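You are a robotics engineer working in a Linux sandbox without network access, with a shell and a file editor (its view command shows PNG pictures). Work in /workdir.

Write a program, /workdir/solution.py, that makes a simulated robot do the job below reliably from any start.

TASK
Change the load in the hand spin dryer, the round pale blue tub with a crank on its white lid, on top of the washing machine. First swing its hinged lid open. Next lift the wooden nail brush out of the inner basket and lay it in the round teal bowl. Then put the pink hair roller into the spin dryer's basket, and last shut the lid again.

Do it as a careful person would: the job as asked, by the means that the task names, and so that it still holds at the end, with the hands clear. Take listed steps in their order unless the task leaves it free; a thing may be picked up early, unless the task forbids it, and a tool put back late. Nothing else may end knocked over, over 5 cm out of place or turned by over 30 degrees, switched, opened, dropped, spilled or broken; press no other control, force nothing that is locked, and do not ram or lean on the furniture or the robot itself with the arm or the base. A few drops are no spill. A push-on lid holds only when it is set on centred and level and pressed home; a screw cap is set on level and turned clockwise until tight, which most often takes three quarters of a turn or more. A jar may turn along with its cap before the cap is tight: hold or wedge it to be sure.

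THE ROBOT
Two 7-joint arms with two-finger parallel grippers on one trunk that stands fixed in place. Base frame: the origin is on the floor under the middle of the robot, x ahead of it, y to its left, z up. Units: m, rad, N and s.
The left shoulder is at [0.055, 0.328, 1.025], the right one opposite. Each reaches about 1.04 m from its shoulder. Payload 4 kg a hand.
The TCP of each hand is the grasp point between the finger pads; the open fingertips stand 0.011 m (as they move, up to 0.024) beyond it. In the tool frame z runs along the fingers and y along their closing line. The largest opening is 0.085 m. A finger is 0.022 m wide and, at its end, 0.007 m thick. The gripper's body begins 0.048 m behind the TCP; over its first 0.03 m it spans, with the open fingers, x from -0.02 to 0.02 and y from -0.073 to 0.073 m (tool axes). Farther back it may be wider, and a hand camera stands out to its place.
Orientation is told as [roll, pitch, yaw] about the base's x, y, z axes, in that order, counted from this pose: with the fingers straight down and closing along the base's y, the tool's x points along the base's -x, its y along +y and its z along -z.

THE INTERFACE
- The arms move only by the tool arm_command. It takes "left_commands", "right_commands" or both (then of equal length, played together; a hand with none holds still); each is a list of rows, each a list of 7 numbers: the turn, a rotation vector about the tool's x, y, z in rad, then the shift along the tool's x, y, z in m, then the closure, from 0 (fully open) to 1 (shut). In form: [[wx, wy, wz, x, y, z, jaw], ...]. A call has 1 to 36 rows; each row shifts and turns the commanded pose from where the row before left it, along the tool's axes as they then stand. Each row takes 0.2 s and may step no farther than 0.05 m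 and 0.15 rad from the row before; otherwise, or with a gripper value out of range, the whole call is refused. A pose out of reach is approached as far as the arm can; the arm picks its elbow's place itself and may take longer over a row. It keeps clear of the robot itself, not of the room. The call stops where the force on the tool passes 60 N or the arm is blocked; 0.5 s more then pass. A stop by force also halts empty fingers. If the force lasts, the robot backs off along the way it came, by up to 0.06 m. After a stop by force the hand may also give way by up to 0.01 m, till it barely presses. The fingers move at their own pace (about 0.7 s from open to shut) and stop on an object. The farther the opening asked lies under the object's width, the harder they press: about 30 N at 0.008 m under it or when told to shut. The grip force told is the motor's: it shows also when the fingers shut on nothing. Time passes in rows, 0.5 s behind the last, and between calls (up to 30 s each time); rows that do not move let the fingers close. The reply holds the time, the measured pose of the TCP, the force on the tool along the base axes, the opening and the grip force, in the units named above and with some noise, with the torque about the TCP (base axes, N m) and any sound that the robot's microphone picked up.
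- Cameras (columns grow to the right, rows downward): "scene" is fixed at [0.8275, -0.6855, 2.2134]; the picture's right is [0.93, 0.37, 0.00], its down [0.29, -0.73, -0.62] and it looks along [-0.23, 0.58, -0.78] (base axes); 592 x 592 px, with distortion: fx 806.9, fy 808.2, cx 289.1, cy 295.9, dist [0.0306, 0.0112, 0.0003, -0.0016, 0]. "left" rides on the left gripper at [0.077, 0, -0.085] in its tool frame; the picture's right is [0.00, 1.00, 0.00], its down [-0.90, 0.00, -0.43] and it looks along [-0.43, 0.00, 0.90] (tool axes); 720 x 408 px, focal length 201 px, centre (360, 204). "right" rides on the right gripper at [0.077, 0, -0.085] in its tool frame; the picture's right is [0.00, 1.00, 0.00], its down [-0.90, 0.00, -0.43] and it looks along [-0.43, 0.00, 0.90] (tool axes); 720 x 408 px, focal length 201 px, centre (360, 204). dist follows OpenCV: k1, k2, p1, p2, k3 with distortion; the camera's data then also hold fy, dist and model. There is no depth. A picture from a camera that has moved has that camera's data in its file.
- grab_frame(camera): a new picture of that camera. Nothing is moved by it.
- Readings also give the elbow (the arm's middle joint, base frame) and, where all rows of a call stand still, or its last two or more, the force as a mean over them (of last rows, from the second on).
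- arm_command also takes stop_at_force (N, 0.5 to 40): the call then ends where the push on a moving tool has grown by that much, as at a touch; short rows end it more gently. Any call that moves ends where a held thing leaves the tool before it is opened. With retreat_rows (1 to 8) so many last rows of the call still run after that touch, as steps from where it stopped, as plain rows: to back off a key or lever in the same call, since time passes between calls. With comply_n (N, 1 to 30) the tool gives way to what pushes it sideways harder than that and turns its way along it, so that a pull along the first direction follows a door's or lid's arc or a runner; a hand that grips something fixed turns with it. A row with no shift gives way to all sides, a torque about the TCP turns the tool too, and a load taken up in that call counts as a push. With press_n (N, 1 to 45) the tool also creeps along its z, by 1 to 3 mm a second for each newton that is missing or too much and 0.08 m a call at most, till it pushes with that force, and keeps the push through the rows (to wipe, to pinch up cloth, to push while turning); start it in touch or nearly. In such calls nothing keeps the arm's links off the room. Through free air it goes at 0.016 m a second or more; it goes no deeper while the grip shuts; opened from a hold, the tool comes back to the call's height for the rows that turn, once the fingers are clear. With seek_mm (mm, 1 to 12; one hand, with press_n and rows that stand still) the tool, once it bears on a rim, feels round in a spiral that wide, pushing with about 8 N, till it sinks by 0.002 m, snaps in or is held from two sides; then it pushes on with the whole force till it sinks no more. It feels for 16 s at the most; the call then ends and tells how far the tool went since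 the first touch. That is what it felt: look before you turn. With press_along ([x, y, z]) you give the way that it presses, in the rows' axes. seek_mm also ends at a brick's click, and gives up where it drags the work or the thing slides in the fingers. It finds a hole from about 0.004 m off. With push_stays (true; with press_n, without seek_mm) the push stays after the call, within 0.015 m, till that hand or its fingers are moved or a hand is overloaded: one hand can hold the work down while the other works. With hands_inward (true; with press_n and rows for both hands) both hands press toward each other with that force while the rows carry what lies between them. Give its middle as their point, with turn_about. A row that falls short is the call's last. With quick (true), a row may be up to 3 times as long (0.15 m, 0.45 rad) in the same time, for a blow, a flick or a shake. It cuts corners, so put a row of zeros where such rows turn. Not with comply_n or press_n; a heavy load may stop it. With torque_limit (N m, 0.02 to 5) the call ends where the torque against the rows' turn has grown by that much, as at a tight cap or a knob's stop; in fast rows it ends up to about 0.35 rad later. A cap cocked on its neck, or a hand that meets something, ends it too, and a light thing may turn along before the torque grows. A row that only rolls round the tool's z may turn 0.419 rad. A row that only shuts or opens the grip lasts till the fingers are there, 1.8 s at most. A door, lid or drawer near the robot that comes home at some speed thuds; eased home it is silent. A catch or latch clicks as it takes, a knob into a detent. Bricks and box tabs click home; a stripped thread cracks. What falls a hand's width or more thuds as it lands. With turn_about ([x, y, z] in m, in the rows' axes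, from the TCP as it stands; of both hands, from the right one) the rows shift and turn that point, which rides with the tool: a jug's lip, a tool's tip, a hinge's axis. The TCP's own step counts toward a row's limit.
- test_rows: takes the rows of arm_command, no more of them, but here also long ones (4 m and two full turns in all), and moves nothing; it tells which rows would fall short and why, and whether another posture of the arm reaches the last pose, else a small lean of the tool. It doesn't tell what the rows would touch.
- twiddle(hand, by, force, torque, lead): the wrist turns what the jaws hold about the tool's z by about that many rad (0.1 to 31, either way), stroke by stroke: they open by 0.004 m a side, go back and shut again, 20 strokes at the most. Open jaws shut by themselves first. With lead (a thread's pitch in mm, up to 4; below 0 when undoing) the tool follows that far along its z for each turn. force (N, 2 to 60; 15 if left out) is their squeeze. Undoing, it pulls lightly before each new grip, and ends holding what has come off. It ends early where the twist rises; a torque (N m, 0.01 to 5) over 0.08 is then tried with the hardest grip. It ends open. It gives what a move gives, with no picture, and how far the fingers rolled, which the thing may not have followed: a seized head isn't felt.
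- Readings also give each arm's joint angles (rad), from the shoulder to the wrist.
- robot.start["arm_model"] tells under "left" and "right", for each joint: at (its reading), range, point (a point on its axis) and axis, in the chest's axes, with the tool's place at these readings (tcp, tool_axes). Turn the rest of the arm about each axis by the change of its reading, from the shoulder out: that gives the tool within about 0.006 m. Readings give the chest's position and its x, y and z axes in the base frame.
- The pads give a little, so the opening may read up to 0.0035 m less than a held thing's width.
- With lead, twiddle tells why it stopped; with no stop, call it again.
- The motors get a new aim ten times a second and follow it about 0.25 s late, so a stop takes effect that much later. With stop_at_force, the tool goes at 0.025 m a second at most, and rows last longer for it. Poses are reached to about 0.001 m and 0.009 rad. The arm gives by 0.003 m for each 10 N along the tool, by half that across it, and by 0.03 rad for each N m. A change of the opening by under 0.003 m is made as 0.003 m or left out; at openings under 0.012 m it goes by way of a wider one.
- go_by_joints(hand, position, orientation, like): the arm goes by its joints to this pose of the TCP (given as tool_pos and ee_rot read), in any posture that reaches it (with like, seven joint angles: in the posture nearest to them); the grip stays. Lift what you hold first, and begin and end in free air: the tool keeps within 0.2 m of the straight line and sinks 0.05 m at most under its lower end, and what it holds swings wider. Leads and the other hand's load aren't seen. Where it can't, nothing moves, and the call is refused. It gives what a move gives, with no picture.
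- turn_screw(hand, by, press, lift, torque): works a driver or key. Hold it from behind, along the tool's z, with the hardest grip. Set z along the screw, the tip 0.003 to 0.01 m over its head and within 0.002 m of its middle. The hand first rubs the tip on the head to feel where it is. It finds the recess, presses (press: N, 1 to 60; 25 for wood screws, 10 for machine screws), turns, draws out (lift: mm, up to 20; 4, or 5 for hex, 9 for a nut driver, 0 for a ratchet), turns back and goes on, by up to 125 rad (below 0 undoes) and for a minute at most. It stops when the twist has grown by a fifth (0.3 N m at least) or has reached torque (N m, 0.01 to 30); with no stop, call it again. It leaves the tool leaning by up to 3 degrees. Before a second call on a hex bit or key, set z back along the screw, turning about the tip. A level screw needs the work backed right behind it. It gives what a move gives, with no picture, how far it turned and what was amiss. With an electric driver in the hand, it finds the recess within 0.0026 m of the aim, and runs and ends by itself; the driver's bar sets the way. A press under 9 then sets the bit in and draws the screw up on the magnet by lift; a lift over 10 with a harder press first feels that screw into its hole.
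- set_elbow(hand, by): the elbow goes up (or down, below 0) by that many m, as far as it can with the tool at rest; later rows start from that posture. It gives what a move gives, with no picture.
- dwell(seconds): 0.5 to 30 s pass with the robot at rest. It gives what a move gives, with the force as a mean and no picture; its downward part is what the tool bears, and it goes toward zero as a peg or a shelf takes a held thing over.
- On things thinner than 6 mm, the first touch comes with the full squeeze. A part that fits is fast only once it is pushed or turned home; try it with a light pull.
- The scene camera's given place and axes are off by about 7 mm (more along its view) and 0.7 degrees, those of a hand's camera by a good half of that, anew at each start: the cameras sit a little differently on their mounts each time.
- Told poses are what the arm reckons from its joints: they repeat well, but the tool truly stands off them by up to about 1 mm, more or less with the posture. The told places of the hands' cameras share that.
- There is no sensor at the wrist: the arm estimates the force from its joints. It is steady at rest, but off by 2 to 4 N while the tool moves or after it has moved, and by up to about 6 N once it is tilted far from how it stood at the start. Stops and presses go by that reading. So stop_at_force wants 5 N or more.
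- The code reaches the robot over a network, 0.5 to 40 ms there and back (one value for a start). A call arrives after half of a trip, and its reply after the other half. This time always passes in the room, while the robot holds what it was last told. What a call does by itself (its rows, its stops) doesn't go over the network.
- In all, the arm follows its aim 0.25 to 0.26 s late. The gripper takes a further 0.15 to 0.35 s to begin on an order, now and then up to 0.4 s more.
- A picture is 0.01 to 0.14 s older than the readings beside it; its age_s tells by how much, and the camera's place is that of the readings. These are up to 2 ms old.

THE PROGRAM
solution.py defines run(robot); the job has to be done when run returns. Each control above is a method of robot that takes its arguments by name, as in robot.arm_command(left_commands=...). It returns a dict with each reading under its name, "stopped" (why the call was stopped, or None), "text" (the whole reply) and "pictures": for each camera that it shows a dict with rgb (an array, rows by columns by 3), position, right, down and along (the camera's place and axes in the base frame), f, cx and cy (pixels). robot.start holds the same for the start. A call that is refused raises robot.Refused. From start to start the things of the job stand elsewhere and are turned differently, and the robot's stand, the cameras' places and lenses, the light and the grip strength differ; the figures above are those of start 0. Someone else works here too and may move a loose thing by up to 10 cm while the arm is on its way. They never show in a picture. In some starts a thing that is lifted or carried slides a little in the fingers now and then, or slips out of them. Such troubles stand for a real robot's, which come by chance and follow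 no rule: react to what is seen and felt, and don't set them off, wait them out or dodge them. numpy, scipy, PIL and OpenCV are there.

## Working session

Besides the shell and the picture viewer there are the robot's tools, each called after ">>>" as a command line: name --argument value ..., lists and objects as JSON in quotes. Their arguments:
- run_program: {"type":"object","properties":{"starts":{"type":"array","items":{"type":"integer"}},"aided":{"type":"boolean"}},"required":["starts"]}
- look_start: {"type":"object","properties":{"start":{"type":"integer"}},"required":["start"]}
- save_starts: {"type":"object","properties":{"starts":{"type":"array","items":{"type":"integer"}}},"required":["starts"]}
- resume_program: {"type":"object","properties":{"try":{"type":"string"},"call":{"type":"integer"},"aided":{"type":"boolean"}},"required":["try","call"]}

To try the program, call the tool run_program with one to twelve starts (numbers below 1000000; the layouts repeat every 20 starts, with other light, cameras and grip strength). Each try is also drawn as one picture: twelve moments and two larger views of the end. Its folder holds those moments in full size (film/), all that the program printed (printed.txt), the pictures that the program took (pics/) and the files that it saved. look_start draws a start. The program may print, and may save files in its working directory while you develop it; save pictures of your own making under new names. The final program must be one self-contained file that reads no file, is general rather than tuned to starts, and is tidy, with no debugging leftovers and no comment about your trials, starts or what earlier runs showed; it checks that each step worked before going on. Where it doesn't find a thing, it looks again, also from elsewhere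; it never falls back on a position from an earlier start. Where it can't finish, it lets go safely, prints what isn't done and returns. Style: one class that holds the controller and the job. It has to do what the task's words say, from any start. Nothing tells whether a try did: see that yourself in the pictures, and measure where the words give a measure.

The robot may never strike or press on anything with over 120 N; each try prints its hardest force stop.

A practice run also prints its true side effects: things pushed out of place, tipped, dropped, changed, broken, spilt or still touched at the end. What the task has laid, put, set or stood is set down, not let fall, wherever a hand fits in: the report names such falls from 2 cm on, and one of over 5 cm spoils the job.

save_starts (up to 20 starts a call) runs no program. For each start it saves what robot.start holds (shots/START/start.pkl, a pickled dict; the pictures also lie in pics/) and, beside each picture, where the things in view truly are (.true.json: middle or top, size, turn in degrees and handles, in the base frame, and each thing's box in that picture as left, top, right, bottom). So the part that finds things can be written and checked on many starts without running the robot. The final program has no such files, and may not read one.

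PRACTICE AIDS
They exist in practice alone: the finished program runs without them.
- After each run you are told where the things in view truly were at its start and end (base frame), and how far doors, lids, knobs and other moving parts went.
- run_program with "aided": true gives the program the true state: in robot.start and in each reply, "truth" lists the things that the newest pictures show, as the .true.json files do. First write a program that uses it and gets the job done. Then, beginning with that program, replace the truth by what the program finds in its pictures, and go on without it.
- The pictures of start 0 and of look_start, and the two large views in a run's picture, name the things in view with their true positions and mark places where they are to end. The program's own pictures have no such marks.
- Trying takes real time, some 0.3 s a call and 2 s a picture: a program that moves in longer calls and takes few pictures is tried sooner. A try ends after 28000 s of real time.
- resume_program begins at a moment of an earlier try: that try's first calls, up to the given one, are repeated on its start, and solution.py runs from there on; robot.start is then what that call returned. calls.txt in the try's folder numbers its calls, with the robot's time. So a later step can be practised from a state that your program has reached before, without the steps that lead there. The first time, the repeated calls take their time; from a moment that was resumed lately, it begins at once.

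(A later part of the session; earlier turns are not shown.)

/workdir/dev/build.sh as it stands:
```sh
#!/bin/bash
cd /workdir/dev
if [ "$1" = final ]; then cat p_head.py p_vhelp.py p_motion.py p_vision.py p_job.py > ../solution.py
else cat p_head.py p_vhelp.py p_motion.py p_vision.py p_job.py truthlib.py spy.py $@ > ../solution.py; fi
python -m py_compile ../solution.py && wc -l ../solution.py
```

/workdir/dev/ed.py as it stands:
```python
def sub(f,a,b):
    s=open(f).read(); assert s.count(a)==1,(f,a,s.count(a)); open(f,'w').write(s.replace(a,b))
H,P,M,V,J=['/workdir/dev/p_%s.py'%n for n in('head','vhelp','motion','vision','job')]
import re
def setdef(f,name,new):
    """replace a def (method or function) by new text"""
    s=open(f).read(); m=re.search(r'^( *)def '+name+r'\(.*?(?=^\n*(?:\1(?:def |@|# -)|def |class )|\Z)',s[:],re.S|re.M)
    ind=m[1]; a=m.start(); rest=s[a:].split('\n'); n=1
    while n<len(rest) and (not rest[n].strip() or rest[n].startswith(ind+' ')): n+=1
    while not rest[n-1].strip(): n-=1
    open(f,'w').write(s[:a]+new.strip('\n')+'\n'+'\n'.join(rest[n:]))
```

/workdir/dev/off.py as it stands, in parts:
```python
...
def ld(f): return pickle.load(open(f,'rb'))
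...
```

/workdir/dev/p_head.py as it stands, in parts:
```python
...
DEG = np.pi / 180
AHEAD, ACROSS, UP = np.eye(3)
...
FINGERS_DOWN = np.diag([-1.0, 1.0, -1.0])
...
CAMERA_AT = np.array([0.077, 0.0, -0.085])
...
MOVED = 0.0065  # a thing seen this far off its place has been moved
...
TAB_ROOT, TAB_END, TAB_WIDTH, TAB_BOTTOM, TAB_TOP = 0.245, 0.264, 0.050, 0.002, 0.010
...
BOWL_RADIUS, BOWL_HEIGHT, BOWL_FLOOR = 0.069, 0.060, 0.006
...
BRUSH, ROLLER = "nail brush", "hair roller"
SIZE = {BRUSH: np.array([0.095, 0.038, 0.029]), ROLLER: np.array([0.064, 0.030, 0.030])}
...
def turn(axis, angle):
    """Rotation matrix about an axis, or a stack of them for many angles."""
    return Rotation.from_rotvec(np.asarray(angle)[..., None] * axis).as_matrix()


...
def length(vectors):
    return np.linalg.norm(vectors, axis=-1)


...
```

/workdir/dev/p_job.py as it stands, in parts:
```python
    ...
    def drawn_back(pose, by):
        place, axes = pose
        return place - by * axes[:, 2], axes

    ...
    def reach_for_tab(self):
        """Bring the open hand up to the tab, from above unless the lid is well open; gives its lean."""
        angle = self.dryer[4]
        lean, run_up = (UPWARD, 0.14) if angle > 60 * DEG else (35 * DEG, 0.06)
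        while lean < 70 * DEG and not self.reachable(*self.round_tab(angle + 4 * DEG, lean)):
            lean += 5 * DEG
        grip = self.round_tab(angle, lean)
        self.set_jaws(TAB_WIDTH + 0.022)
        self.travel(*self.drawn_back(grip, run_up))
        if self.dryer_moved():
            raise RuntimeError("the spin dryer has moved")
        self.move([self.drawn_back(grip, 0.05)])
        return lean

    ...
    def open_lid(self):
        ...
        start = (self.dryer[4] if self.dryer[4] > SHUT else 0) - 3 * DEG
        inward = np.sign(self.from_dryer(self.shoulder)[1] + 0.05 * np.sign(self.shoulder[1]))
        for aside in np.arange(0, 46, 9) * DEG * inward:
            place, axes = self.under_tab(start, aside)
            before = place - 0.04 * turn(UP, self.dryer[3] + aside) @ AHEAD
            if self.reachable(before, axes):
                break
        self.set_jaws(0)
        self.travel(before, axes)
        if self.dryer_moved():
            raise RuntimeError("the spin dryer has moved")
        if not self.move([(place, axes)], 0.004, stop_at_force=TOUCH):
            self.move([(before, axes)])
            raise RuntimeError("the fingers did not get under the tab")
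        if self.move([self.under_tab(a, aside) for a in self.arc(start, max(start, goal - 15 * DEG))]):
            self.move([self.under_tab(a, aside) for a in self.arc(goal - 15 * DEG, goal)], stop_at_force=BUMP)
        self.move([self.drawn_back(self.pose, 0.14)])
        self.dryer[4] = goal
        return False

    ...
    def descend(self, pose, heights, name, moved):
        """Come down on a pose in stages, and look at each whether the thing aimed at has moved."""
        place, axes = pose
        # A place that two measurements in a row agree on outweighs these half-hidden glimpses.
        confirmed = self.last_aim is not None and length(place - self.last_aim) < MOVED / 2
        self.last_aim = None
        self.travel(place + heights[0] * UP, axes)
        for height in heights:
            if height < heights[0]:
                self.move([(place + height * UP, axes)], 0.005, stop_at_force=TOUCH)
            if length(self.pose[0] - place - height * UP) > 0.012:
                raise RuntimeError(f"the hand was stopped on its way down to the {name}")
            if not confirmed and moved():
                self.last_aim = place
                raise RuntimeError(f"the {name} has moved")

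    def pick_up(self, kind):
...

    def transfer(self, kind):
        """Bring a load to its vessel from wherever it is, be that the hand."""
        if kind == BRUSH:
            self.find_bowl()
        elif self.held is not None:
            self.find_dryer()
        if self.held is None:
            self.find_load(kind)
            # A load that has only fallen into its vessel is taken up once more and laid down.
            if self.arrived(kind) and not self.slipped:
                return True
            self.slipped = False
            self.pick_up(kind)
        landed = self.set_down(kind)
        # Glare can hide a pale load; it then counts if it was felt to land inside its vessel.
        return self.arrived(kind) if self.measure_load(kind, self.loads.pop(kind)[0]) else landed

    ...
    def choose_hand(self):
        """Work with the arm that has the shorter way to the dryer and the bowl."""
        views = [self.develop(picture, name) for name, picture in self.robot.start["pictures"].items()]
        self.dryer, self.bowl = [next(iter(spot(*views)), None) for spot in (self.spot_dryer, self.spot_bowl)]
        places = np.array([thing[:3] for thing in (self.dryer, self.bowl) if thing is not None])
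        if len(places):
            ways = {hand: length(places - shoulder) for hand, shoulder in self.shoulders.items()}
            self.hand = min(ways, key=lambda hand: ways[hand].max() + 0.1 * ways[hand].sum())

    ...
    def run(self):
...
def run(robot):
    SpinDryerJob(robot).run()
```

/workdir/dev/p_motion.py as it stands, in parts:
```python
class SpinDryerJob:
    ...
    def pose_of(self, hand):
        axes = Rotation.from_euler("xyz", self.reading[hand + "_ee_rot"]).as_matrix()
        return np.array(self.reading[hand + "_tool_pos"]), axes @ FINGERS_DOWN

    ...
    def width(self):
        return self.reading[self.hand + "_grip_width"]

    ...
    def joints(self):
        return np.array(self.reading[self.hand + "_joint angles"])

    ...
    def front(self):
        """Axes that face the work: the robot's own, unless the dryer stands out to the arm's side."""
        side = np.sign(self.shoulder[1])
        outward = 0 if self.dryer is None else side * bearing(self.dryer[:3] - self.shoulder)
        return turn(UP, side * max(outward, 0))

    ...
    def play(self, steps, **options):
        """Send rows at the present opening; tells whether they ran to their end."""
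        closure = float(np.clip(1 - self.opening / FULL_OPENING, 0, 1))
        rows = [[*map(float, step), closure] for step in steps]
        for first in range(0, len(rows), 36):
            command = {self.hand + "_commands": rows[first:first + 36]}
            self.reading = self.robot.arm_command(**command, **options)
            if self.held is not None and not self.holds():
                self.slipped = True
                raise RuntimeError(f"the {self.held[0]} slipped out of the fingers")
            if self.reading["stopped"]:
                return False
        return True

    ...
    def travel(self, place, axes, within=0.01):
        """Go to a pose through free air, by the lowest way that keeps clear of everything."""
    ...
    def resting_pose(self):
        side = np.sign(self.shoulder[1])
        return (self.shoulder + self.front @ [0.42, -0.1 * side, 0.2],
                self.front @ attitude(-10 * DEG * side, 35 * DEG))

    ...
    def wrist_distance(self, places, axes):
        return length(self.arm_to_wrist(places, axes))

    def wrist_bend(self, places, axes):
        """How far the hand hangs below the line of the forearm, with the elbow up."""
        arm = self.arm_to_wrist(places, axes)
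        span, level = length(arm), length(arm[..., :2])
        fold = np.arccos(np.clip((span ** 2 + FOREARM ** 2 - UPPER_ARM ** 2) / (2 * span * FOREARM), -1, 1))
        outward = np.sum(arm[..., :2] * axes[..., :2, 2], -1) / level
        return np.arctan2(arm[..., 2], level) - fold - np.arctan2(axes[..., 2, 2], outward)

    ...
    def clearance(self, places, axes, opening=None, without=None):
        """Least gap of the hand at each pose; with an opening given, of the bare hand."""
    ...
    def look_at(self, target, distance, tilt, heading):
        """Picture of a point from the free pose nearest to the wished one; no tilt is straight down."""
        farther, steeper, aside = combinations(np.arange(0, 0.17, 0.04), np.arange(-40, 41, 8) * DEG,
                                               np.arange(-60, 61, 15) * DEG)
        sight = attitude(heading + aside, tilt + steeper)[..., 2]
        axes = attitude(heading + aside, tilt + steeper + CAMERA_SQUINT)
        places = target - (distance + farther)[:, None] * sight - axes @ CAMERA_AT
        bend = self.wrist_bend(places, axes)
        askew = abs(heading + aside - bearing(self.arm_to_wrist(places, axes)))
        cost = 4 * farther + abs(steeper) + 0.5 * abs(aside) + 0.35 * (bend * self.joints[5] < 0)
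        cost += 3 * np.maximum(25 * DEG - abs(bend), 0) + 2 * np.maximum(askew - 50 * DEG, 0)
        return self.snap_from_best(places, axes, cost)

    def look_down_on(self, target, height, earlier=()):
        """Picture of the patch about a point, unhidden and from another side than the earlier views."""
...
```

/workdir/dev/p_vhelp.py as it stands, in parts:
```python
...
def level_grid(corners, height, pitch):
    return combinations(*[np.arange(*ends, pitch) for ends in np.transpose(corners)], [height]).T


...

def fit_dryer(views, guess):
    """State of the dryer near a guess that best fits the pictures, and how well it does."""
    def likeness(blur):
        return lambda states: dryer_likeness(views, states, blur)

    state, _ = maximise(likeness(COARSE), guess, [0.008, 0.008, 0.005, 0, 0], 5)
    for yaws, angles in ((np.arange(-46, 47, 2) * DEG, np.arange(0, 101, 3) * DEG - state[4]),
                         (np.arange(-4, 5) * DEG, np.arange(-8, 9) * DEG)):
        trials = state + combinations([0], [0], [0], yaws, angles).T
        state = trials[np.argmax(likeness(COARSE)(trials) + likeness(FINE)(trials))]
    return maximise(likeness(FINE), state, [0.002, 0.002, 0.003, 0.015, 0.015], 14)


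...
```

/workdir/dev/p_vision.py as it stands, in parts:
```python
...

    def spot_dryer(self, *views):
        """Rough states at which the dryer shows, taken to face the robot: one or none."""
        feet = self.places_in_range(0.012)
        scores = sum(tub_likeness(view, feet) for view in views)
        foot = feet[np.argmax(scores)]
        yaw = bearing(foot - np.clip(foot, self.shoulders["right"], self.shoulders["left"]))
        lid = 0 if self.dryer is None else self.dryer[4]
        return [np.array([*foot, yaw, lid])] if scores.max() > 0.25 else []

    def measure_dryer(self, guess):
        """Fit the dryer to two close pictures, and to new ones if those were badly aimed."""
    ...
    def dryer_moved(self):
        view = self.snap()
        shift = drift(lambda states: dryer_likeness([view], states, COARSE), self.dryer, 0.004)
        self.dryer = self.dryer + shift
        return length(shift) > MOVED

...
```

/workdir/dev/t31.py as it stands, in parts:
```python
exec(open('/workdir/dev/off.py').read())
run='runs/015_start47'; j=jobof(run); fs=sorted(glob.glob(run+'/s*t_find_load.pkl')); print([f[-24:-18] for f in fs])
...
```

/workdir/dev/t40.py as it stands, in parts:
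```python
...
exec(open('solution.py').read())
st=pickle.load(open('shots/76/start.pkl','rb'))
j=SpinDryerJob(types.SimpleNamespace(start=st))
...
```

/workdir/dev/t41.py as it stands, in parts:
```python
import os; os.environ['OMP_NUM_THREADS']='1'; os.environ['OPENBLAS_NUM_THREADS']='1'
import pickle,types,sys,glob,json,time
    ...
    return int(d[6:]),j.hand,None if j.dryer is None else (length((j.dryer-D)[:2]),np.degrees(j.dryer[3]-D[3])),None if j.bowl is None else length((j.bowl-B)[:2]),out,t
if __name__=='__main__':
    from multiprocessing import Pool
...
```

```bash
cd /workdir && cat > /tmp/e2.py <<'E'
exec(open('dev/ed.py').read())
sub(J,'''        # A place that two measurements in a row agree on outweighs these half-hidden glimpses.
        confirmed = self.last_aim is not None and length(place - self.last_aim) < MOVED / 2
        self.last_aim = None
''','')
sub(J,'''            if not confirmed and moved():
                self.last_aim = place
                raise RuntimeError(f"the {name} has moved")
''','''            self.watch(name, place, moved)
''')
sub(J,'''        self.travel(*self.drawn_back(grip, run_up))
        if self.dryer_moved():
            raise RuntimeError("the spin dryer has moved")
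''','''        self.travel(*self.drawn_back(grip, run_up))
        self.watch("spin dryer", grip[0], self.dryer_moved)
''')
sub(J,'''        self.travel(before, axes)
        if self.dryer_moved():
            raise RuntimeError("the spin dryer has moved")
''','''        self.travel(before, axes)
        self.watch("spin dryer", place, self.dryer_moved)
''')
sub(V,'''    def spot_dryer(self''','''    def watch(self, name, aim, moved):
        """Break off an approach if a glimpse shows that the thing aimed at has moved.

        An aim that two measurements in a row agree on outweighs such half-hidden glimpses.
        """
        confirmed = self.last_aim is not None and length((aim - self.last_aim)[:2]) < MOVED / 2
        if not confirmed and moved():
            self.last_aim = aim
            raise RuntimeError(f"the {name} seems to have moved")

    def spot_dryer(self''')
E
python /tmp/e2.py && dev/build.sh && awk 'length>110' dev/p_*.py; cat dev/off.py | head -40
```

```text
1428 ../solution.py
import pickle,glob,time,sys
from PIL import Image
exec(''.join(open(f'dev/{n}.py').read() for n in 'p_head p_vhelp p_motion p_vision p_job truthlib'.split()))
np.set_printoptions(precision=3,suppress=True,linewidth=200)
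def ld(f): return pickle.load(open(f,'rb'))
class FR:
    def __init__(s,st): s.start=st
def jobof(run): return SpinDryerJob(FR(ld(run+'/start.pk')))
def viewof(j,f):
    d=ld(f); j.reading=d['reading']; j.hand=d['hand']; j.held=d['held']; j.mount_error=d.get('mount',np.zeros(6)); return j.develop(d['pic'],d['cam']),d['truth']
SC=np.array([1e3,1e3,1e3,57.3,57.3])
CAMAX=np.array([[0,1,0],[-np.cos(CAMERA_SQUINT),0,-np.sin(CAMERA_SQUINT)],[-np.sin(CAMERA_SQUINT),0,np.cos(CAMERA_SQUINT)]])
import os
MOUNT=ld('dev/mount.pk') if os.path.exists('dev/mount.pk') else {}
def cview(j,f,s):
    v,T=viewof(j,f)
    if 'scene' not in f: v['eye']=v['eye']+v['axes'].T@CAMAX@MOUNT[s]
    return v,T
```

```bash
cd /workdir && cat > dev/t42.py <<'E'
import os; os.environ['OMP_NUM_THREADS']='1'; os.environ['OPENBLAS_NUM_THREADS']='1'
exec(open('/workdir/dev/off.py').read())
import io,traceback,collections
ST=ld('shots/76/start.pkl')
class Mock:
    class Refused(Exception): pass
    def __init__(s): s.start=dict(ST); s.r={k:v for k,v in ST.items() if k!='pictures'}; s.bad=collections.OrderedDict()
    def who(s): return '/'.join(f.name for f in traceback.extract_stack() if hasattr(SpinDryerJob,f.name) and f.name not in('run','play','move','transfer','persist','snap_from_best','shift'))
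    def put(s,p,a):
        j=s.job;h=j.hand; r=s.r
        r[h+'_tool_pos']=list(p); r[h+'_ee_rot']=list(Rotation.from_matrix(a@FINGERS_DOWN).as_euler('xyz')); r['stopped']=None
        r[h+'_joint angles']=[0,0,0,0,0,float(j.wrist_bend(p,a)),0]; r[h+'_elbow']=j.shoulder+0.4*UP
        return dict(r)
    def note(s,k,v):
        k=k+':'+s.who(); s.bad[k]=max(s.bad.get(k,0),round(v*1e3))
    def arm_command(s,**k):
        j=s.job; p,a=j.pose; P,A=[],[]
        for row in k[j.hand+'_commands']:
            assert length(np.array(row[3:6]))<=0.05 and length(np.array(row[:3]))<=0.15
            p=p+a@row[3:6]; a=a@turn(np.array(row[:3]),1.0); P.append(p);A.append(a)
        P,A=np.array(P),np.array(A); d=j.wrist_distance(P,A)
        if len(P)>1:
            if d.min()<0.245: s.note('near',0.245-d.min())
            if d.max()>0.73: s.note('far',d.max()-0.73)
            if 'lid' not in s.who() or 'travel' in s.who():
                g=j.clearance(P,A,without=j.kind).min()
                if g<-0.008: s.note('hit',-g)
        s.r[j.hand+'_grip_width']=SIZE[j.kind][1] if j.opening==0.018 else 0.05 if j.opening==TAB_WIDTH-0.005 else j.opening
        return s.put(p,a)
    def go_by_joints(s,hand,position,orientation,**k): return s.put(np.array(position),Rotation.from_euler('xyz',orientation).as_matrix()@FINGERS_DOWN)
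class Job(SpinDryerJob):
    kind=None
    def develop(s,*a): return None
    def snap(s,c=None): p,a=s.pose; return {'eye':p+a@CAMERA_AT}
    def spot_dryer(s,*v): return [s.T['d'].copy()]
    def spot_bowl(s,*v): return [s.T['b']]
    def calibrate_camera(s): p,a=s.resting_pose(); s.travel(p+0.16*s.front@AHEAD,a)
    def find_dryer(s):
        globals()['fit_dryer']=lambda v,g:(s.dryer.copy(),1); s.measure_dryer(s.dryer)
    def find_bowl(s): s.look_down_on(s.bowl+BOWL_HEIGHT*UP,0.24)
    def find_load(s,k): s.kind=k; s.measure_load(k,s.T[k][0])
    def measure_load(s,k,g):
        s.loads.pop(k,None); v=s.look_down_on(g,0.21); s.look_down_on(g,0.21,[v]); s.loads[k]=(g,s.T[k][1]); s.clutter=s.T['c']; return True
    dryer_moved=bowl_moved=load_moved=lambda s,*a:False
def one(seed):
    R=np.random.default_rng(seed)
    while 1:
        side=R.choice([1,1,-1]); rot=R.choice([0,0,30,45,45,60]); yaw=(side*rot+R.uniform(-7,7))*DEG; front=R.uniform(0.22,0.38)
        gap=R.uniform(0.42,0.58) if rot==0 else R.uniform(0.26,0.5)
        off=np.array([front+gap,R.uniform(-0.25,0.1) if side>0 else R.uniform(0.05,0.4),0]); sh=np.array([0.055,0.328*side,0])
        if 0.58<length(off)<0.94: break
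    z=R.uniform(0.84,0.86); foot=sh+turn(UP,yaw)@off+z*UP; W=lambda v:foot+np.array(v)@turn(UP,-yaw)
    C=level_grid([(0.15-front,-0.33),(0.26-front,-0.19)],0,0.005); tree=cKDTree(C)
    while 1:
        b=np.array([R.uniform(0.07,0.3)-front,R.uniform(-0.4,0.07),0]); r=np.array([R.uniform(0.03,0.3)-front,R.uniform(-0.44,0.1),0])
        if length(b)>0.23 and length(r)>0.15 and length(b-r)>0.10 and tree.query(b)[0]>0.075 and tree.query(r)[0]>0.035: break
    m=Mock(); j=m.job=Job(m)
    j.T={'d':np.array([*foot,yaw,0]),'b':W(b),'c':cKDTree(W(C)[:,:2]),ROLLER:(W(r)+0.032*UP,turn(-ACROSS,np.pi/2))}
    class T(dict):
        def __missing__(t,k): return (j.dryer[:3]+0.057*UP,turn(UP,yaw))
    j.T=T(j.T); o=io.StringIO()
    with contextlib.redirect_stdout(o): j.run()
    msg=collections.Counter(l[:60] for l in o.getvalue().splitlines() if not l.startswith('Done'))
    return seed,j.hand,rot,off[:2].round(2),b[:2].round(2),r[:2].round(2),dict(msg),dict(m.bad)
if __name__=='__main__':
    from multiprocessing import Pool
    seeds=range(int(sys.argv[1]),int(sys.argv[2])) if len(sys.argv)==3 else map(int,sys.argv[1].split(','))
    n=0
    for r in Pool(2).imap(one,seeds):
        n+=1
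        if r[-1] or r[-2]: print(*r,flush=True)
    print(n,'cases')
E
time timeout 570 python dev/t42.py 0 60 2>&1 | cut -c1-330
```

```text
<string>:484: UserWarning: Gimbal lock detected. Setting third angle to zero since it is not possible to uniquely determine all angles.
<string>:484: UserWarning: Gimbal lock detected. Setting third angle to zero since it is not possible to uniquely determine all angles.
0 right 45 [0.49 0.33] [-0.15 -0.23] [-0.18 -0.09] {} {'hit:__init__/__init__/set_down/lower_to_touch': 21}
1 left 45 [ 0.73 -0.14] [ 0.05 -0.4 ] [-0.11 -0.41] {'Trying again: there is no clear way for the hand.': 1} {'hit:__init__/__init__/set_down/lower_to_touch': 19}
2 right 0 [0.78 0.26] [-0.28 -0.01] [-0.29 -0.41] {} {'hit:__init__/__init__/set_down/lower_to_touch': 21}
3 right 0 [0.86 0.08] [-0.21 -0.11] [-0.16 -0.38] {} {'hit:__init__/__init__/set_down/lower_to_touch': 21}
4 right 60 [0.66 0.26] [-0.27 -0.11] [-0.16  0.07] {} {'hit:__init__/__init__/set_down/lower_to_touch': 21}
5 right 45 [0.63 0.07] [-0.23 -0.37] [-0.26  0.06] {'Trying again: there is no clear way for the hand.': 23, 'Giving up: too many attempts have failed. Not done: shut the': 1, 'The hand is not back at rest: too many attempts have failed.': 1} {'hit:__init__/__init__/set_down/lower_to_touch': 21, 'near:__init__/__init__/shut_lid'
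6 left 45 [0.63 0.1 ] [-0.21 -0.22] [-0.18 -0.42] {} {'hit:__init__/__init__/find_bowl/look_down_on/travel/mind_posture/travel': 15, 'hit:__init__/__init__/set_down/lower_to_touch': 21, 'hit:__init__/__init__/shut_lid/find_dryer/measure_dryer/look_at/travel/mind_posture/travel': 15, 'hit:__init__/__init__/shut_lid/reach_for_tab/
7 right 45 [0.66 0.16] [-0.27  0.01] [-0.19 -0.14] {} {'hit:__init__/__init__/set_down/lower_to_touch': 21}
8 right 0 [0.82 0.35] [-0.19 -0.37] [-0.2  -0.07] {} {'hit:__init__/__init__/set_down/lower_to_touch': 20}
9 left 60 [0.76 0.  ] [-0.24 -0.32] [-0.08 -0.15] {} {'hit:__init__/__init__/set_down/lower_to_touch': 21}
10 right 60 [0.65 0.23] [-0.28 -0.39] [-0.22  0.04] {} {'hit:__init__/__init__/set_down/lower_to_touch': 21}
11 left 0 [ 0.74 -0.2 ] [-0.23 -0.12] [-0.04 -0.43] {} {'hit:__init__/__init__/set_down/lower_to_touch': 21}
12 left 0 [ 0.7  -0.13] [-0.18 -0.15] [-0.19 -0.3 ] {} {'hit:__init__/__init__/set_down/lower_to_touch': 21}
13 right 60 [0.67 0.08] [-0.27 -0.12] [-0.06 -0.38] {} {'hit:__init__/__init__/set_down/lower_to_touch': 21}
14 left 45 [ 0.8  -0.03] [-0.25  0.04] [-0.3  -0.36] {} {'hit:__init__/__init__/set_down/lower_to_touch': 21}
15 right 45 [0.55 0.25] [-0.2  -0.12] [-0.22 -0.4 ] {} {'hit:__init__/__init__/set_down/lower_to_touch': 21}
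16 left 0 [0.78 0.03] [-0.26  0.03] [-0.26 -0.4 ] {} {'hit:__init__/__init__/set_down/lower_to_touch': 20}
17 right 60 [0.66 0.13] [-0.24 -0.32] [-0.23 -0.19] {} {'hit:__init__/__init__/set_down/lower_to_touch': 21}
18 right 30 [0.54 0.39] [ 0.03 -0.39] [-0.16 -0.19] {} {'hit:__init__/__init__/set_down/lower_to_touch': 21}
19 left 45 [0.64 0.07] [-0.22 -0.13] [-0.14 -0.38] {} {'hit:__init__/__init__/set_down/lower_to_touch': 21}
20 right 0 [0.74 0.19] [-0.15 -0.39] [-0.2   0.03] {} {'hit:__init__/__init__/set_down/lower_to_touch': 21}
21 left 45 [ 0.61 -0.03] [-0.22 -0.08] [-0.04 -0.33] {'Trying again: there is no clear way for the hand.': 23, 'Giving up: too many attempts have failed. Not done: shut the': 1, 'The hand is not back at rest: too many attempts have failed.': 1} {'hit:__init__/__init__/set_down/lower_to_touch': 21, 'near:__init__/__init__/shut_li
22 right 30 [0.65 0.21] [-0.15 -0.38] [-0.16 -0.25] {} {'hit:__init__/__init__/set_down/lower_to_touch': 21}
23 left 60 [ 0.69 -0.09] [-0.17 -0.39] [-0.18 -0.1 ] {} {'hit:__init__/__init__/set_down/lower_to_touch': 21}
24 left 0 [ 0.81 -0.05] [-0.22 -0.12] [-0.22  0.07] {} {'hit:__init__/__init__/set_down/lower_to_touch': 20}
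25 right 0 [ 0.73 -0.25] [-0.18 -0.35] [-0.16 -0.15] {} {'hit:__init__/__init__/set_down/lower_to_touch': 21}
26 right 30 [0.66 0.33] [-0.16 -0.37] [-0.12 -0.24] {} {'hit:__init__/__init__/set_down/lower_to_touch': 21}
27 left 45 [0.58 0.08] [-0.17 -0.17] [-0.2   0.06] {'Trying again: there is no clear way for the hand.': 23, 'Giving up: too many attempts have failed. Not done: shut the': 1, 'The hand is not back at rest: too many attempts have failed.': 1} {'hit:__init__/__init__/calibrate_camera/travel': 19, 'hit:__init__/__init__/open_lid/f
28 left 60 [ 0.61 -0.23] [-0.26 -0.14] [-0.22 -0.42] {} {'hit:__init__/__init__/set_down/lower_to_touch': 21}
29 right 0 [0.77 0.1 ] [-0.23  0.05] [-0.26 -0.36] {} {'hit:__init__/__init__/set_down/lower_to_touch': 21}
30 left 0 [0.75 0.02] [-0.15 -0.39] [-0.04 -0.4 ] {} {'hit:__init__/__init__/set_down/lower_to_touch': 21}
31 left 60 [ 0.7  -0.01] [-0.24  0.03] [-0.17 -0.4 ] {} {'hit:__init__/__init__/set_down/lower_to_touch': 21}
32 right 0 [0.75 0.29] [-0.21 -0.17] [-0.15 -0.37] {} {'hit:__init__/__init__/set_down/lower_to_touch': 20}
33 right 30 [0.69 0.26] [-0.29 -0.04] [-0.12 -0.43] {} {'hit:__init__/__init__/set_down/lower_to_touch': 21}
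34 left 0 [ 0.78 -0.08] [-0.18 -0.15] [-0.15 -0.04] {} {'hit:__init__/__init__/set_down/lower_to_touch': 21}
35 left 30 [ 0.86 -0.22] [-0.3  -0.38] [-0.33 -0.13] {} {'hit:__init__/__init__/set_down/lower_to_touch': 21}
36 left 0 [ 0.85 -0.01] [-0.07 -0.4 ] [-0.3  -0.42] {} {'hit:__init__/__init__/set_down/lower_to_touch': 20}
37 left 45 [ 0.66 -0.14] [-0.11 -0.4 ] [-0.16 -0.26] {} {'hit:__init__/__init__/set_down/lower_to_touch': 21}
38 left 30 [0.75 0.08] [-0.24 -0.39] [-0.27  0.03] {} {'hit:__init__/__init__/set_down/lower_to_touch': 21}
39 right 45 [0.58 0.25] [-0.17 -0.17] [-0.1 -0.4] {} {'hit:__init__/__init__/set_down/lower_to_touch': 21}
40 left 45 [ 0.65 -0.01] [-0.28  0.06] [-0.12 -0.11] {} {'hit:__init__/__init__/set_down/lower_to_touch': 21}
41 left 60 [0.7  0.05] [-0.17 -0.21] [ 0.06 -0.34] {} {'hit:__init__/__init__/set_down/lower_to_touch': 21, 'hit:__init__/__init__/pick_up/rise': 76, 'hit:__init__/__init__/set_down/descend/travel': 76}
42 left 45 [ 0.78 -0.22] [-0.22 -0.1 ] [-0.23 -0.39] {} {'hit:__init__/__init__/set_down/lower_to_touch': 21}
43 left 45 [ 0.68 -0.04] [-0.15 -0.29] [ 0.06 -0.4 ] {} {'hit:__init__/__init__/set_down/lower_to_touch': 21, 'hit:__init__/__init__/pick_up/rise': 65, 'hit:__init__/__init__/set_down/descend/travel': 60}
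44 right 0 [0.86 0.11] [-0.19 -0.14] [-0.2  -0.28] {} {'hit:__init__/__init__/set_down/lower_to_touch': 21}
45 right 45 [0.8  0.23] [-0.25 -0.02] [-0.13 -0.38] {} {'hit:__init__/__init__/set_down/lower_to_touch': 21}
46 left 60 [0.67 0.08] [-0.17 -0.39] [-0.17 -0.12] {} {'hit:__init__/__init__/set_down/lower_to_touch': 21}
47 left 45 [0.58 0.09] [-0.22 -0.1 ] [-0.2  -0.43] {'Trying again: there is no clear way for the hand.': 23, 'Giving up: too many attempts have failed. Not done: shut the': 1, 'The hand is not back at rest: too many attempts have failed.': 1} {'hit:__init__/__init__/calibrate_camera/travel': 17, 'hit:__init__/__init__/open_lid/f
48 left 30 [ 0.73 -0.02] [-0.21 -0.13] [-0.18  0.05] {} {'hit:__init__/__init__/set_down/lower_to_touch': 21}
49 left 30 [ 0.69 -0.02] [-0.2  -0.13] [-0.24 -0.34] {} {'hit:__init__/__init__/set_down/lower_to_touch': 21}
50 right 45 [0.8  0.13] [-0.24 -0.26] [-0.17  0.03] {} {'hit:__init__/__init__/set_down/lower_to_touch': 21}
51 right 0 [0.82 0.22] [-0.26 -0.13] [-0.04 -0.24] {} {'hit:__init__/__init__/set_down/lower_to_touch': 21}
52 right 45 [0.56 0.24] [-0.22 -0.15] [-0.23 -0.39] {} {'hit:__init__/__init__/set_down/lower_to_touch': 21}
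53 right 0 [0.84 0.09] [-0.2  -0.25] [-0.12 -0.37] {} {'hit:__init__/__init__/set_down/lower_to_touch': 20}
54 right 0 [ 0.75 -0.22] [-0.14 -0.39] [-0.12 -0.11] {} {'hit:__init__/__init__/set_down/lower_to_touch': 20}
55 right 45 [0.57 0.22] [-0.17 -0.39] [-0.14 -0.12] {} {'hit:__init__/__init__/set_down/lower_to_touch': 21}
56 left 45 [ 0.81 -0.06] [-0.3  -0.12] [-0.11 -0.41] {} {'hit:__init__/__init__/set_down/lower_to_touch': 20}
57 left 45 [ 0.7  -0.11] [-0.27 -0.04] [-0.06 -0.17] {} {'hit:__init__/__init__/set_down/lower_to_touch': 21}
58 left 0 [0.71 0.05] [-0.17 -0.39] [-0.2  -0.18] {} {'hit:__init__/__init__/set_down/lower_to_touch': 21}
59 right 45 [0.59 0.12] [-0.17 -0.4 ] [-0.17  0.01] {'Trying again: there is no clear way for the hand.': 23, 'Giving up: too many attempts have failed. Not done: shut the': 1, 'The hand is not back at rest: too many attempts have failed.': 1} {'hit:__init__/__init__/set_down/lower_to_touch': 21, 'near:__init__/__init__/shut_lid
60 cases
real	3m42.114s
user	7m2.385s
sys	0m6.735s
```

```bash
cd /workdir && ls dev | head -100 && wc -l dev/p_*.py && cat dev/build.sh && cat dev/p_head.py
```

```text
bak1
bak2
bak3
bak4
base.py
build.sh
cam.py
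chk.py
e1.py
e2.py
e3.py
e4.py
ed.py
grid.py
lg.sh
m.png
m0.png
m1.png
m2.png
mont.py
mount.pk
mount6.pk
o1.txt
o2.txt
o3.txt
o4.txt
oA.txt
oD.txt
off.py
p_head.py
p_job.py
p_motion.py
p_truth.py
p_vhelp.new
p_vhelp.old
p_vhelp.py
p_vision.py
r23_A.pk
r23_B.pk
r23_BC.pk
r23_D.pk
r23_DC.pk
r23_E.pk
rep.py
spy.py
stands.py
summ.py
t1.py
t10.py
t11.py
t12.py
t13.py
t14.py
t15.py
t16.py
t17.py
t18.py
t19.py
t2.py
t20.py
t21.py
t22.py
t23.py
t24.py
t25.py
t26.py
t27.py
t28.py
t29.py
t3.py
t30.py
t31.py
t4.py
t40.py
t41.py
t42.py
t5.py
t6.py
t7.py
t8.py
t9.py
truthlib.py
wind.py
x_slow.py
x_test.py
x_wall.py
  163 dev/p_head.py
  376 dev/p_job.py
  332 dev/p_motion.py
   37 dev/p_truth.py
  251 dev/p_vhelp.py
  235 dev/p_vision.py
 1394 total
#!/bin/bash
cd /workdir/dev
if [ "$1" = final ]; then cat p_head.py p_vhelp.py p_motion.py p_vision.py p_job.py > ../solution.py
else cat p_head.py p_vhelp.py p_motion.py p_vision.py p_job.py truthlib.py spy.py $@ > ../solution.py; fi
python -m py_compile ../solution.py && wc -l ../solution.py
"""Change the load of the hand spin dryer: lid open, brush to the bowl, roller in, lid shut."""

import contextlib
import itertools

import cv2
import numpy as np
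from scipy.optimize import least_squares
from scipy.spatial import cKDTree
from scipy.spatial.transform import Rotation

DEG = np.pi / 180
AHEAD, ACROSS, UP = np.eye(3)

# The robot (m, N).
FINGERS_DOWN = np.diag([-1.0, 1.0, -1.0])
FULL_OPENING = 0.085
HALF_FINGER = 0.011
CAMERA_AT = np.array([0.077, 0.0, -0.085])
CAMERA_SQUINT = 25.5 * DEG
UPPER_ARM, FOREARM, HAND_LENGTH = 0.421, 0.314, 0.309
WRIST_NEAR, WRIST_FAR = 0.265, 0.724
BASKET_REACH = 0.858  # up to this far from the shoulder, the hand gets down into the basket
TOUCH, BUMP = 6.0, 10.0  # forces that end a guarded move
MOVED = 0.0065  # a thing seen this far off its place has been moved
SQUEEZE = 0.013  # the most by which a guarded move may cut into the margins of the models
UPWARD = 105 * DEG  # the hand's lean at the tab of the wide-open lid

# Where the search for things begins; all places and heights are then measured.
WORKTOP_HEIGHT = 0.85
SEARCH_RANGE = (0.33, 1.0)
ROUND_DRYER = np.array([(-0.42, -0.62), (0.12, 0.62)])  # corners of a patch, in the dryer's axes

# The spin dryer. Heights count from the worktop. Places on the lid are given as
# (out from the hinge, along the hinge, above the hinge) with the lid shut.
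FOOT_RADIUS, TUB_RADIUS, TUB_HEIGHT = 0.111, 0.119, 0.170
BASKET_RADIUS, BASKET_HEIGHT, BASKET_FLOOR = 0.102, 0.164, 0.042
HINGE_BACK, HINGE_HEIGHT = 0.124, 0.175
LID_RADIUS, LID_TOP = 0.122, 0.008
TAB_ROOT, TAB_END, TAB_WIDTH, TAB_BOTTOM, TAB_TOP = 0.245, 0.264, 0.050, 0.002, 0.010
SHUT = 2.5 * DEG
TUB_PROFILE = np.array([(0, 0.032), (0.088, 0.032), (0.096, 0.164), (0.112, 0.165),
                        (0.113, 0.171), (0.122, 0.171), (0.123, 0)])

# The bowl and the two loads. A load's long axis is its own x.
BOWL_RADIUS, BOWL_HEIGHT, BOWL_FLOOR = 0.069, 0.060, 0.006
BOWL_PROFILE = np.array([(0, 0.006), (0.046, 0.006), (0.059, 0.020), (0.066, 0.060),
                         (0.070, 0.060), (0.071, 0)])
CLUTTER_HEIGHT = 0.05
BRUSH, ROLLER = "nail brush", "hair roller"
SIZE = {BRUSH: np.array([0.095, 0.038, 0.029]), ROLLER: np.array([0.064, 0.030, 0.030])}

# Range of hue (degrees), range of saturation and least brightness.
COLOURS = {"tub": ((145, 220), (0.055, 0.38), 0.12), "bowl": ((166, 205), (0.42, 1.0), 0.04),
           "clutter": ((100, 300), (0.30, 1.0), 0.06),
           BRUSH: ((14, 60), (0.09, 1.0), 0.10), ROLLER: ((315, 368), (0.10, 1.0), 0.13)}
# A load is cut out with each of these factors on its least saturation.
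STRICTNESS = (1.0, 1.4, 2.0, 2.8)
# Where a load's colour is burnt out, it is paler and has these hues.
BURNT_HUES = {BRUSH: (25, 66), ROLLER: (288, 355)}
# Two blurs (pixels).
FINE, COARSE = 0.8, 2.2


def turn(axis, angle):
    """Rotation matrix about an axis, or a stack of them for many angles."""
    return Rotation.from_rotvec(np.asarray(angle)[..., None] * axis).as_matrix()


def attitude(heading, lean):
    """Tool axes with the fingers leaning from straight down toward a heading, camera on top."""
    return turn(UP, heading) @ turn(ACROSS, -np.asarray(lean)) @ np.diag([1.0, -1.0, -1.0])


def length(vectors):
    return np.linalg.norm(vectors, axis=-1)


def bearing(vector):
    return np.arctan2(vector[..., 1], vector[..., 0])


def wrap(angle, period=2 * np.pi):
    return (angle + period / 2) % period - period / 2


def ring(count):
    """Level unit vectors, evenly spread."""
    return turn(UP, np.linspace(0, 2 * np.pi, count, endpoint=False)) @ AHEAD


def combinations(*values):
    """Every combination of the values, as one array for each argument."""
    return np.array(list(itertools.product(*values)), float).T


def tip_depth(opening):
    """How far the fingertips stand beyond the TCP."""
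    return np.interp(opening, [0, 0.03, 0.055, 0.07, 0.085], [0.024, 0.0235, 0.0205, 0.017, 0.011])


def hand_balls(opening):
    """The gripper, its cameras and the wrist as balls (x, y, z, radius) in the tool frame."""
    tip, half = tip_depth(opening), opening / 2
    knuckle_y = np.interp(opening, [0, 0.055, 0.085], [0.057, 0.064, 0.065])
    knuckle_z = np.interp(opening, [0, 0.055, 0.085], [-0.064, -0.081, -0.091])
    balls = [(0.078, 0, -0.099, 0.021)]
    balls += [(0.062, y, -0.148, 0.022) for y in (-0.028, 0, 0.028)]
    balls += [(0, y, -0.07, 0.021) for y in (-0.018, 0, 0.018)]
    balls += [(0.03 * x, 0.03 * y, -0.108, 0.008) for x, y, _ in ring(8)]
    balls += [(0, 0, z, 0.039) for z in np.arange(-0.125, -0.22, -0.018)]
    balls += [(0, 0, z, 0.05) for z in (-0.25, -0.28, -HAND_LENGTH)]
    balls += [(-0.052, y, z, 0.004) for y in (-0.014, 0.014) for z in (-0.086, -0.103, -0.12)]
    for x, y in itertools.product((-1, 1), repeat=2):
        balls.append((0.008 * x, (half + 0.0035) * y, tip - 0.003, 0.0035))
        balls += [(0.005 * x, (half + 0.006) * y, tip - z, 0.006) for z in (0.013, 0.024, 0.035)]
        balls += list(np.linspace((0.008 * x, (half + 0.026) * y, tip - 0.049, 0.007),
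                                  (0.008 * x, knuckle_y * y, knuckle_z, 0.007), 5))
        balls += list(np.linspace((0.013 * x, (half + 0.008) * y, tip - 0.043, 0.007),
                                  (0.013 * x, 0.013 * y, -0.08, 0.007), 4, endpoint=False))
    return np.array(balls)


def distance_to_vessel(points, foot, profile):
    """Signed distance to a round vessel given by its (radius, height) profile."""
    radius, height = length(points[..., :2] - foot[:2]), points[..., 2] - foot[2]
    nearest = np.full(radius.shape, np.inf)
    for (r0, h0), (dr, dh) in zip(profile, np.diff(profile, axis=0)):
        part = np.clip(((radius - r0) * dr + (height - h0) * dh) / (dr * dr + dh * dh), 0, 1)
        nearest = np.minimum(nearest, np.hypot(radius - r0 - part * dr, height - h0 - part * dh))
    return np.where(height < np.interp(radius, *profile.T), -nearest, nearest)


def distance_to_block(*overhangs):
    """Signed distance to a block, from how far a point lies beyond it in each direction."""
    overhangs = np.stack(overhangs, -1)
    return length(np.maximum(overhangs, 0)) + np.minimum(overhangs.max(-1), 0)


def lid_frame(dryer):
    """Hinge point and lid axes of a dryer state (x, y, worktop height, yaw, lid angle)."""
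    facing = turn(UP, dryer[..., 3])
    hinge = dryer[..., :3] + facing @ [HINGE_BACK, 0, HINGE_HEIGHT]
    return hinge, facing @ turn(ACROSS, dryer[..., 4]) @ np.diag([-1.0, -1.0, 1.0])


def lit_corners(kind, axes):
    """Points that span the well-lit part of a load, from its middle: of the brush, only the top face."""
    half = SIZE[kind] / 2
    if kind == ROLLER:
        return np.array([(end, y, z) for end in (-1, 1) for y, z, _ in ring(24)]) * half @ axes.T
    order = [0, 1, 2] if abs(axes[2, 2]) > abs(axes[2, 1]) else [0, 2, 1]
    rim = ring(16) @ turn(UP, np.pi / 16)
    face = np.sign(rim.round(6)) * (half[order] - 0.008) + 0.0065 * rim
    return (face + np.sign(axes[2, order[2]]) * half[order] * UP) @ axes.T[order]


def half_height(kind, axes):
    """How far a load that is turned so reaches below its middle."""
    along, across, up = np.moveaxis(abs(axes[..., 2, :]) * SIZE[kind] / 2, -1, 0)
    return along + (np.hypot(across, up) if kind == ROLLER else across + up)
```

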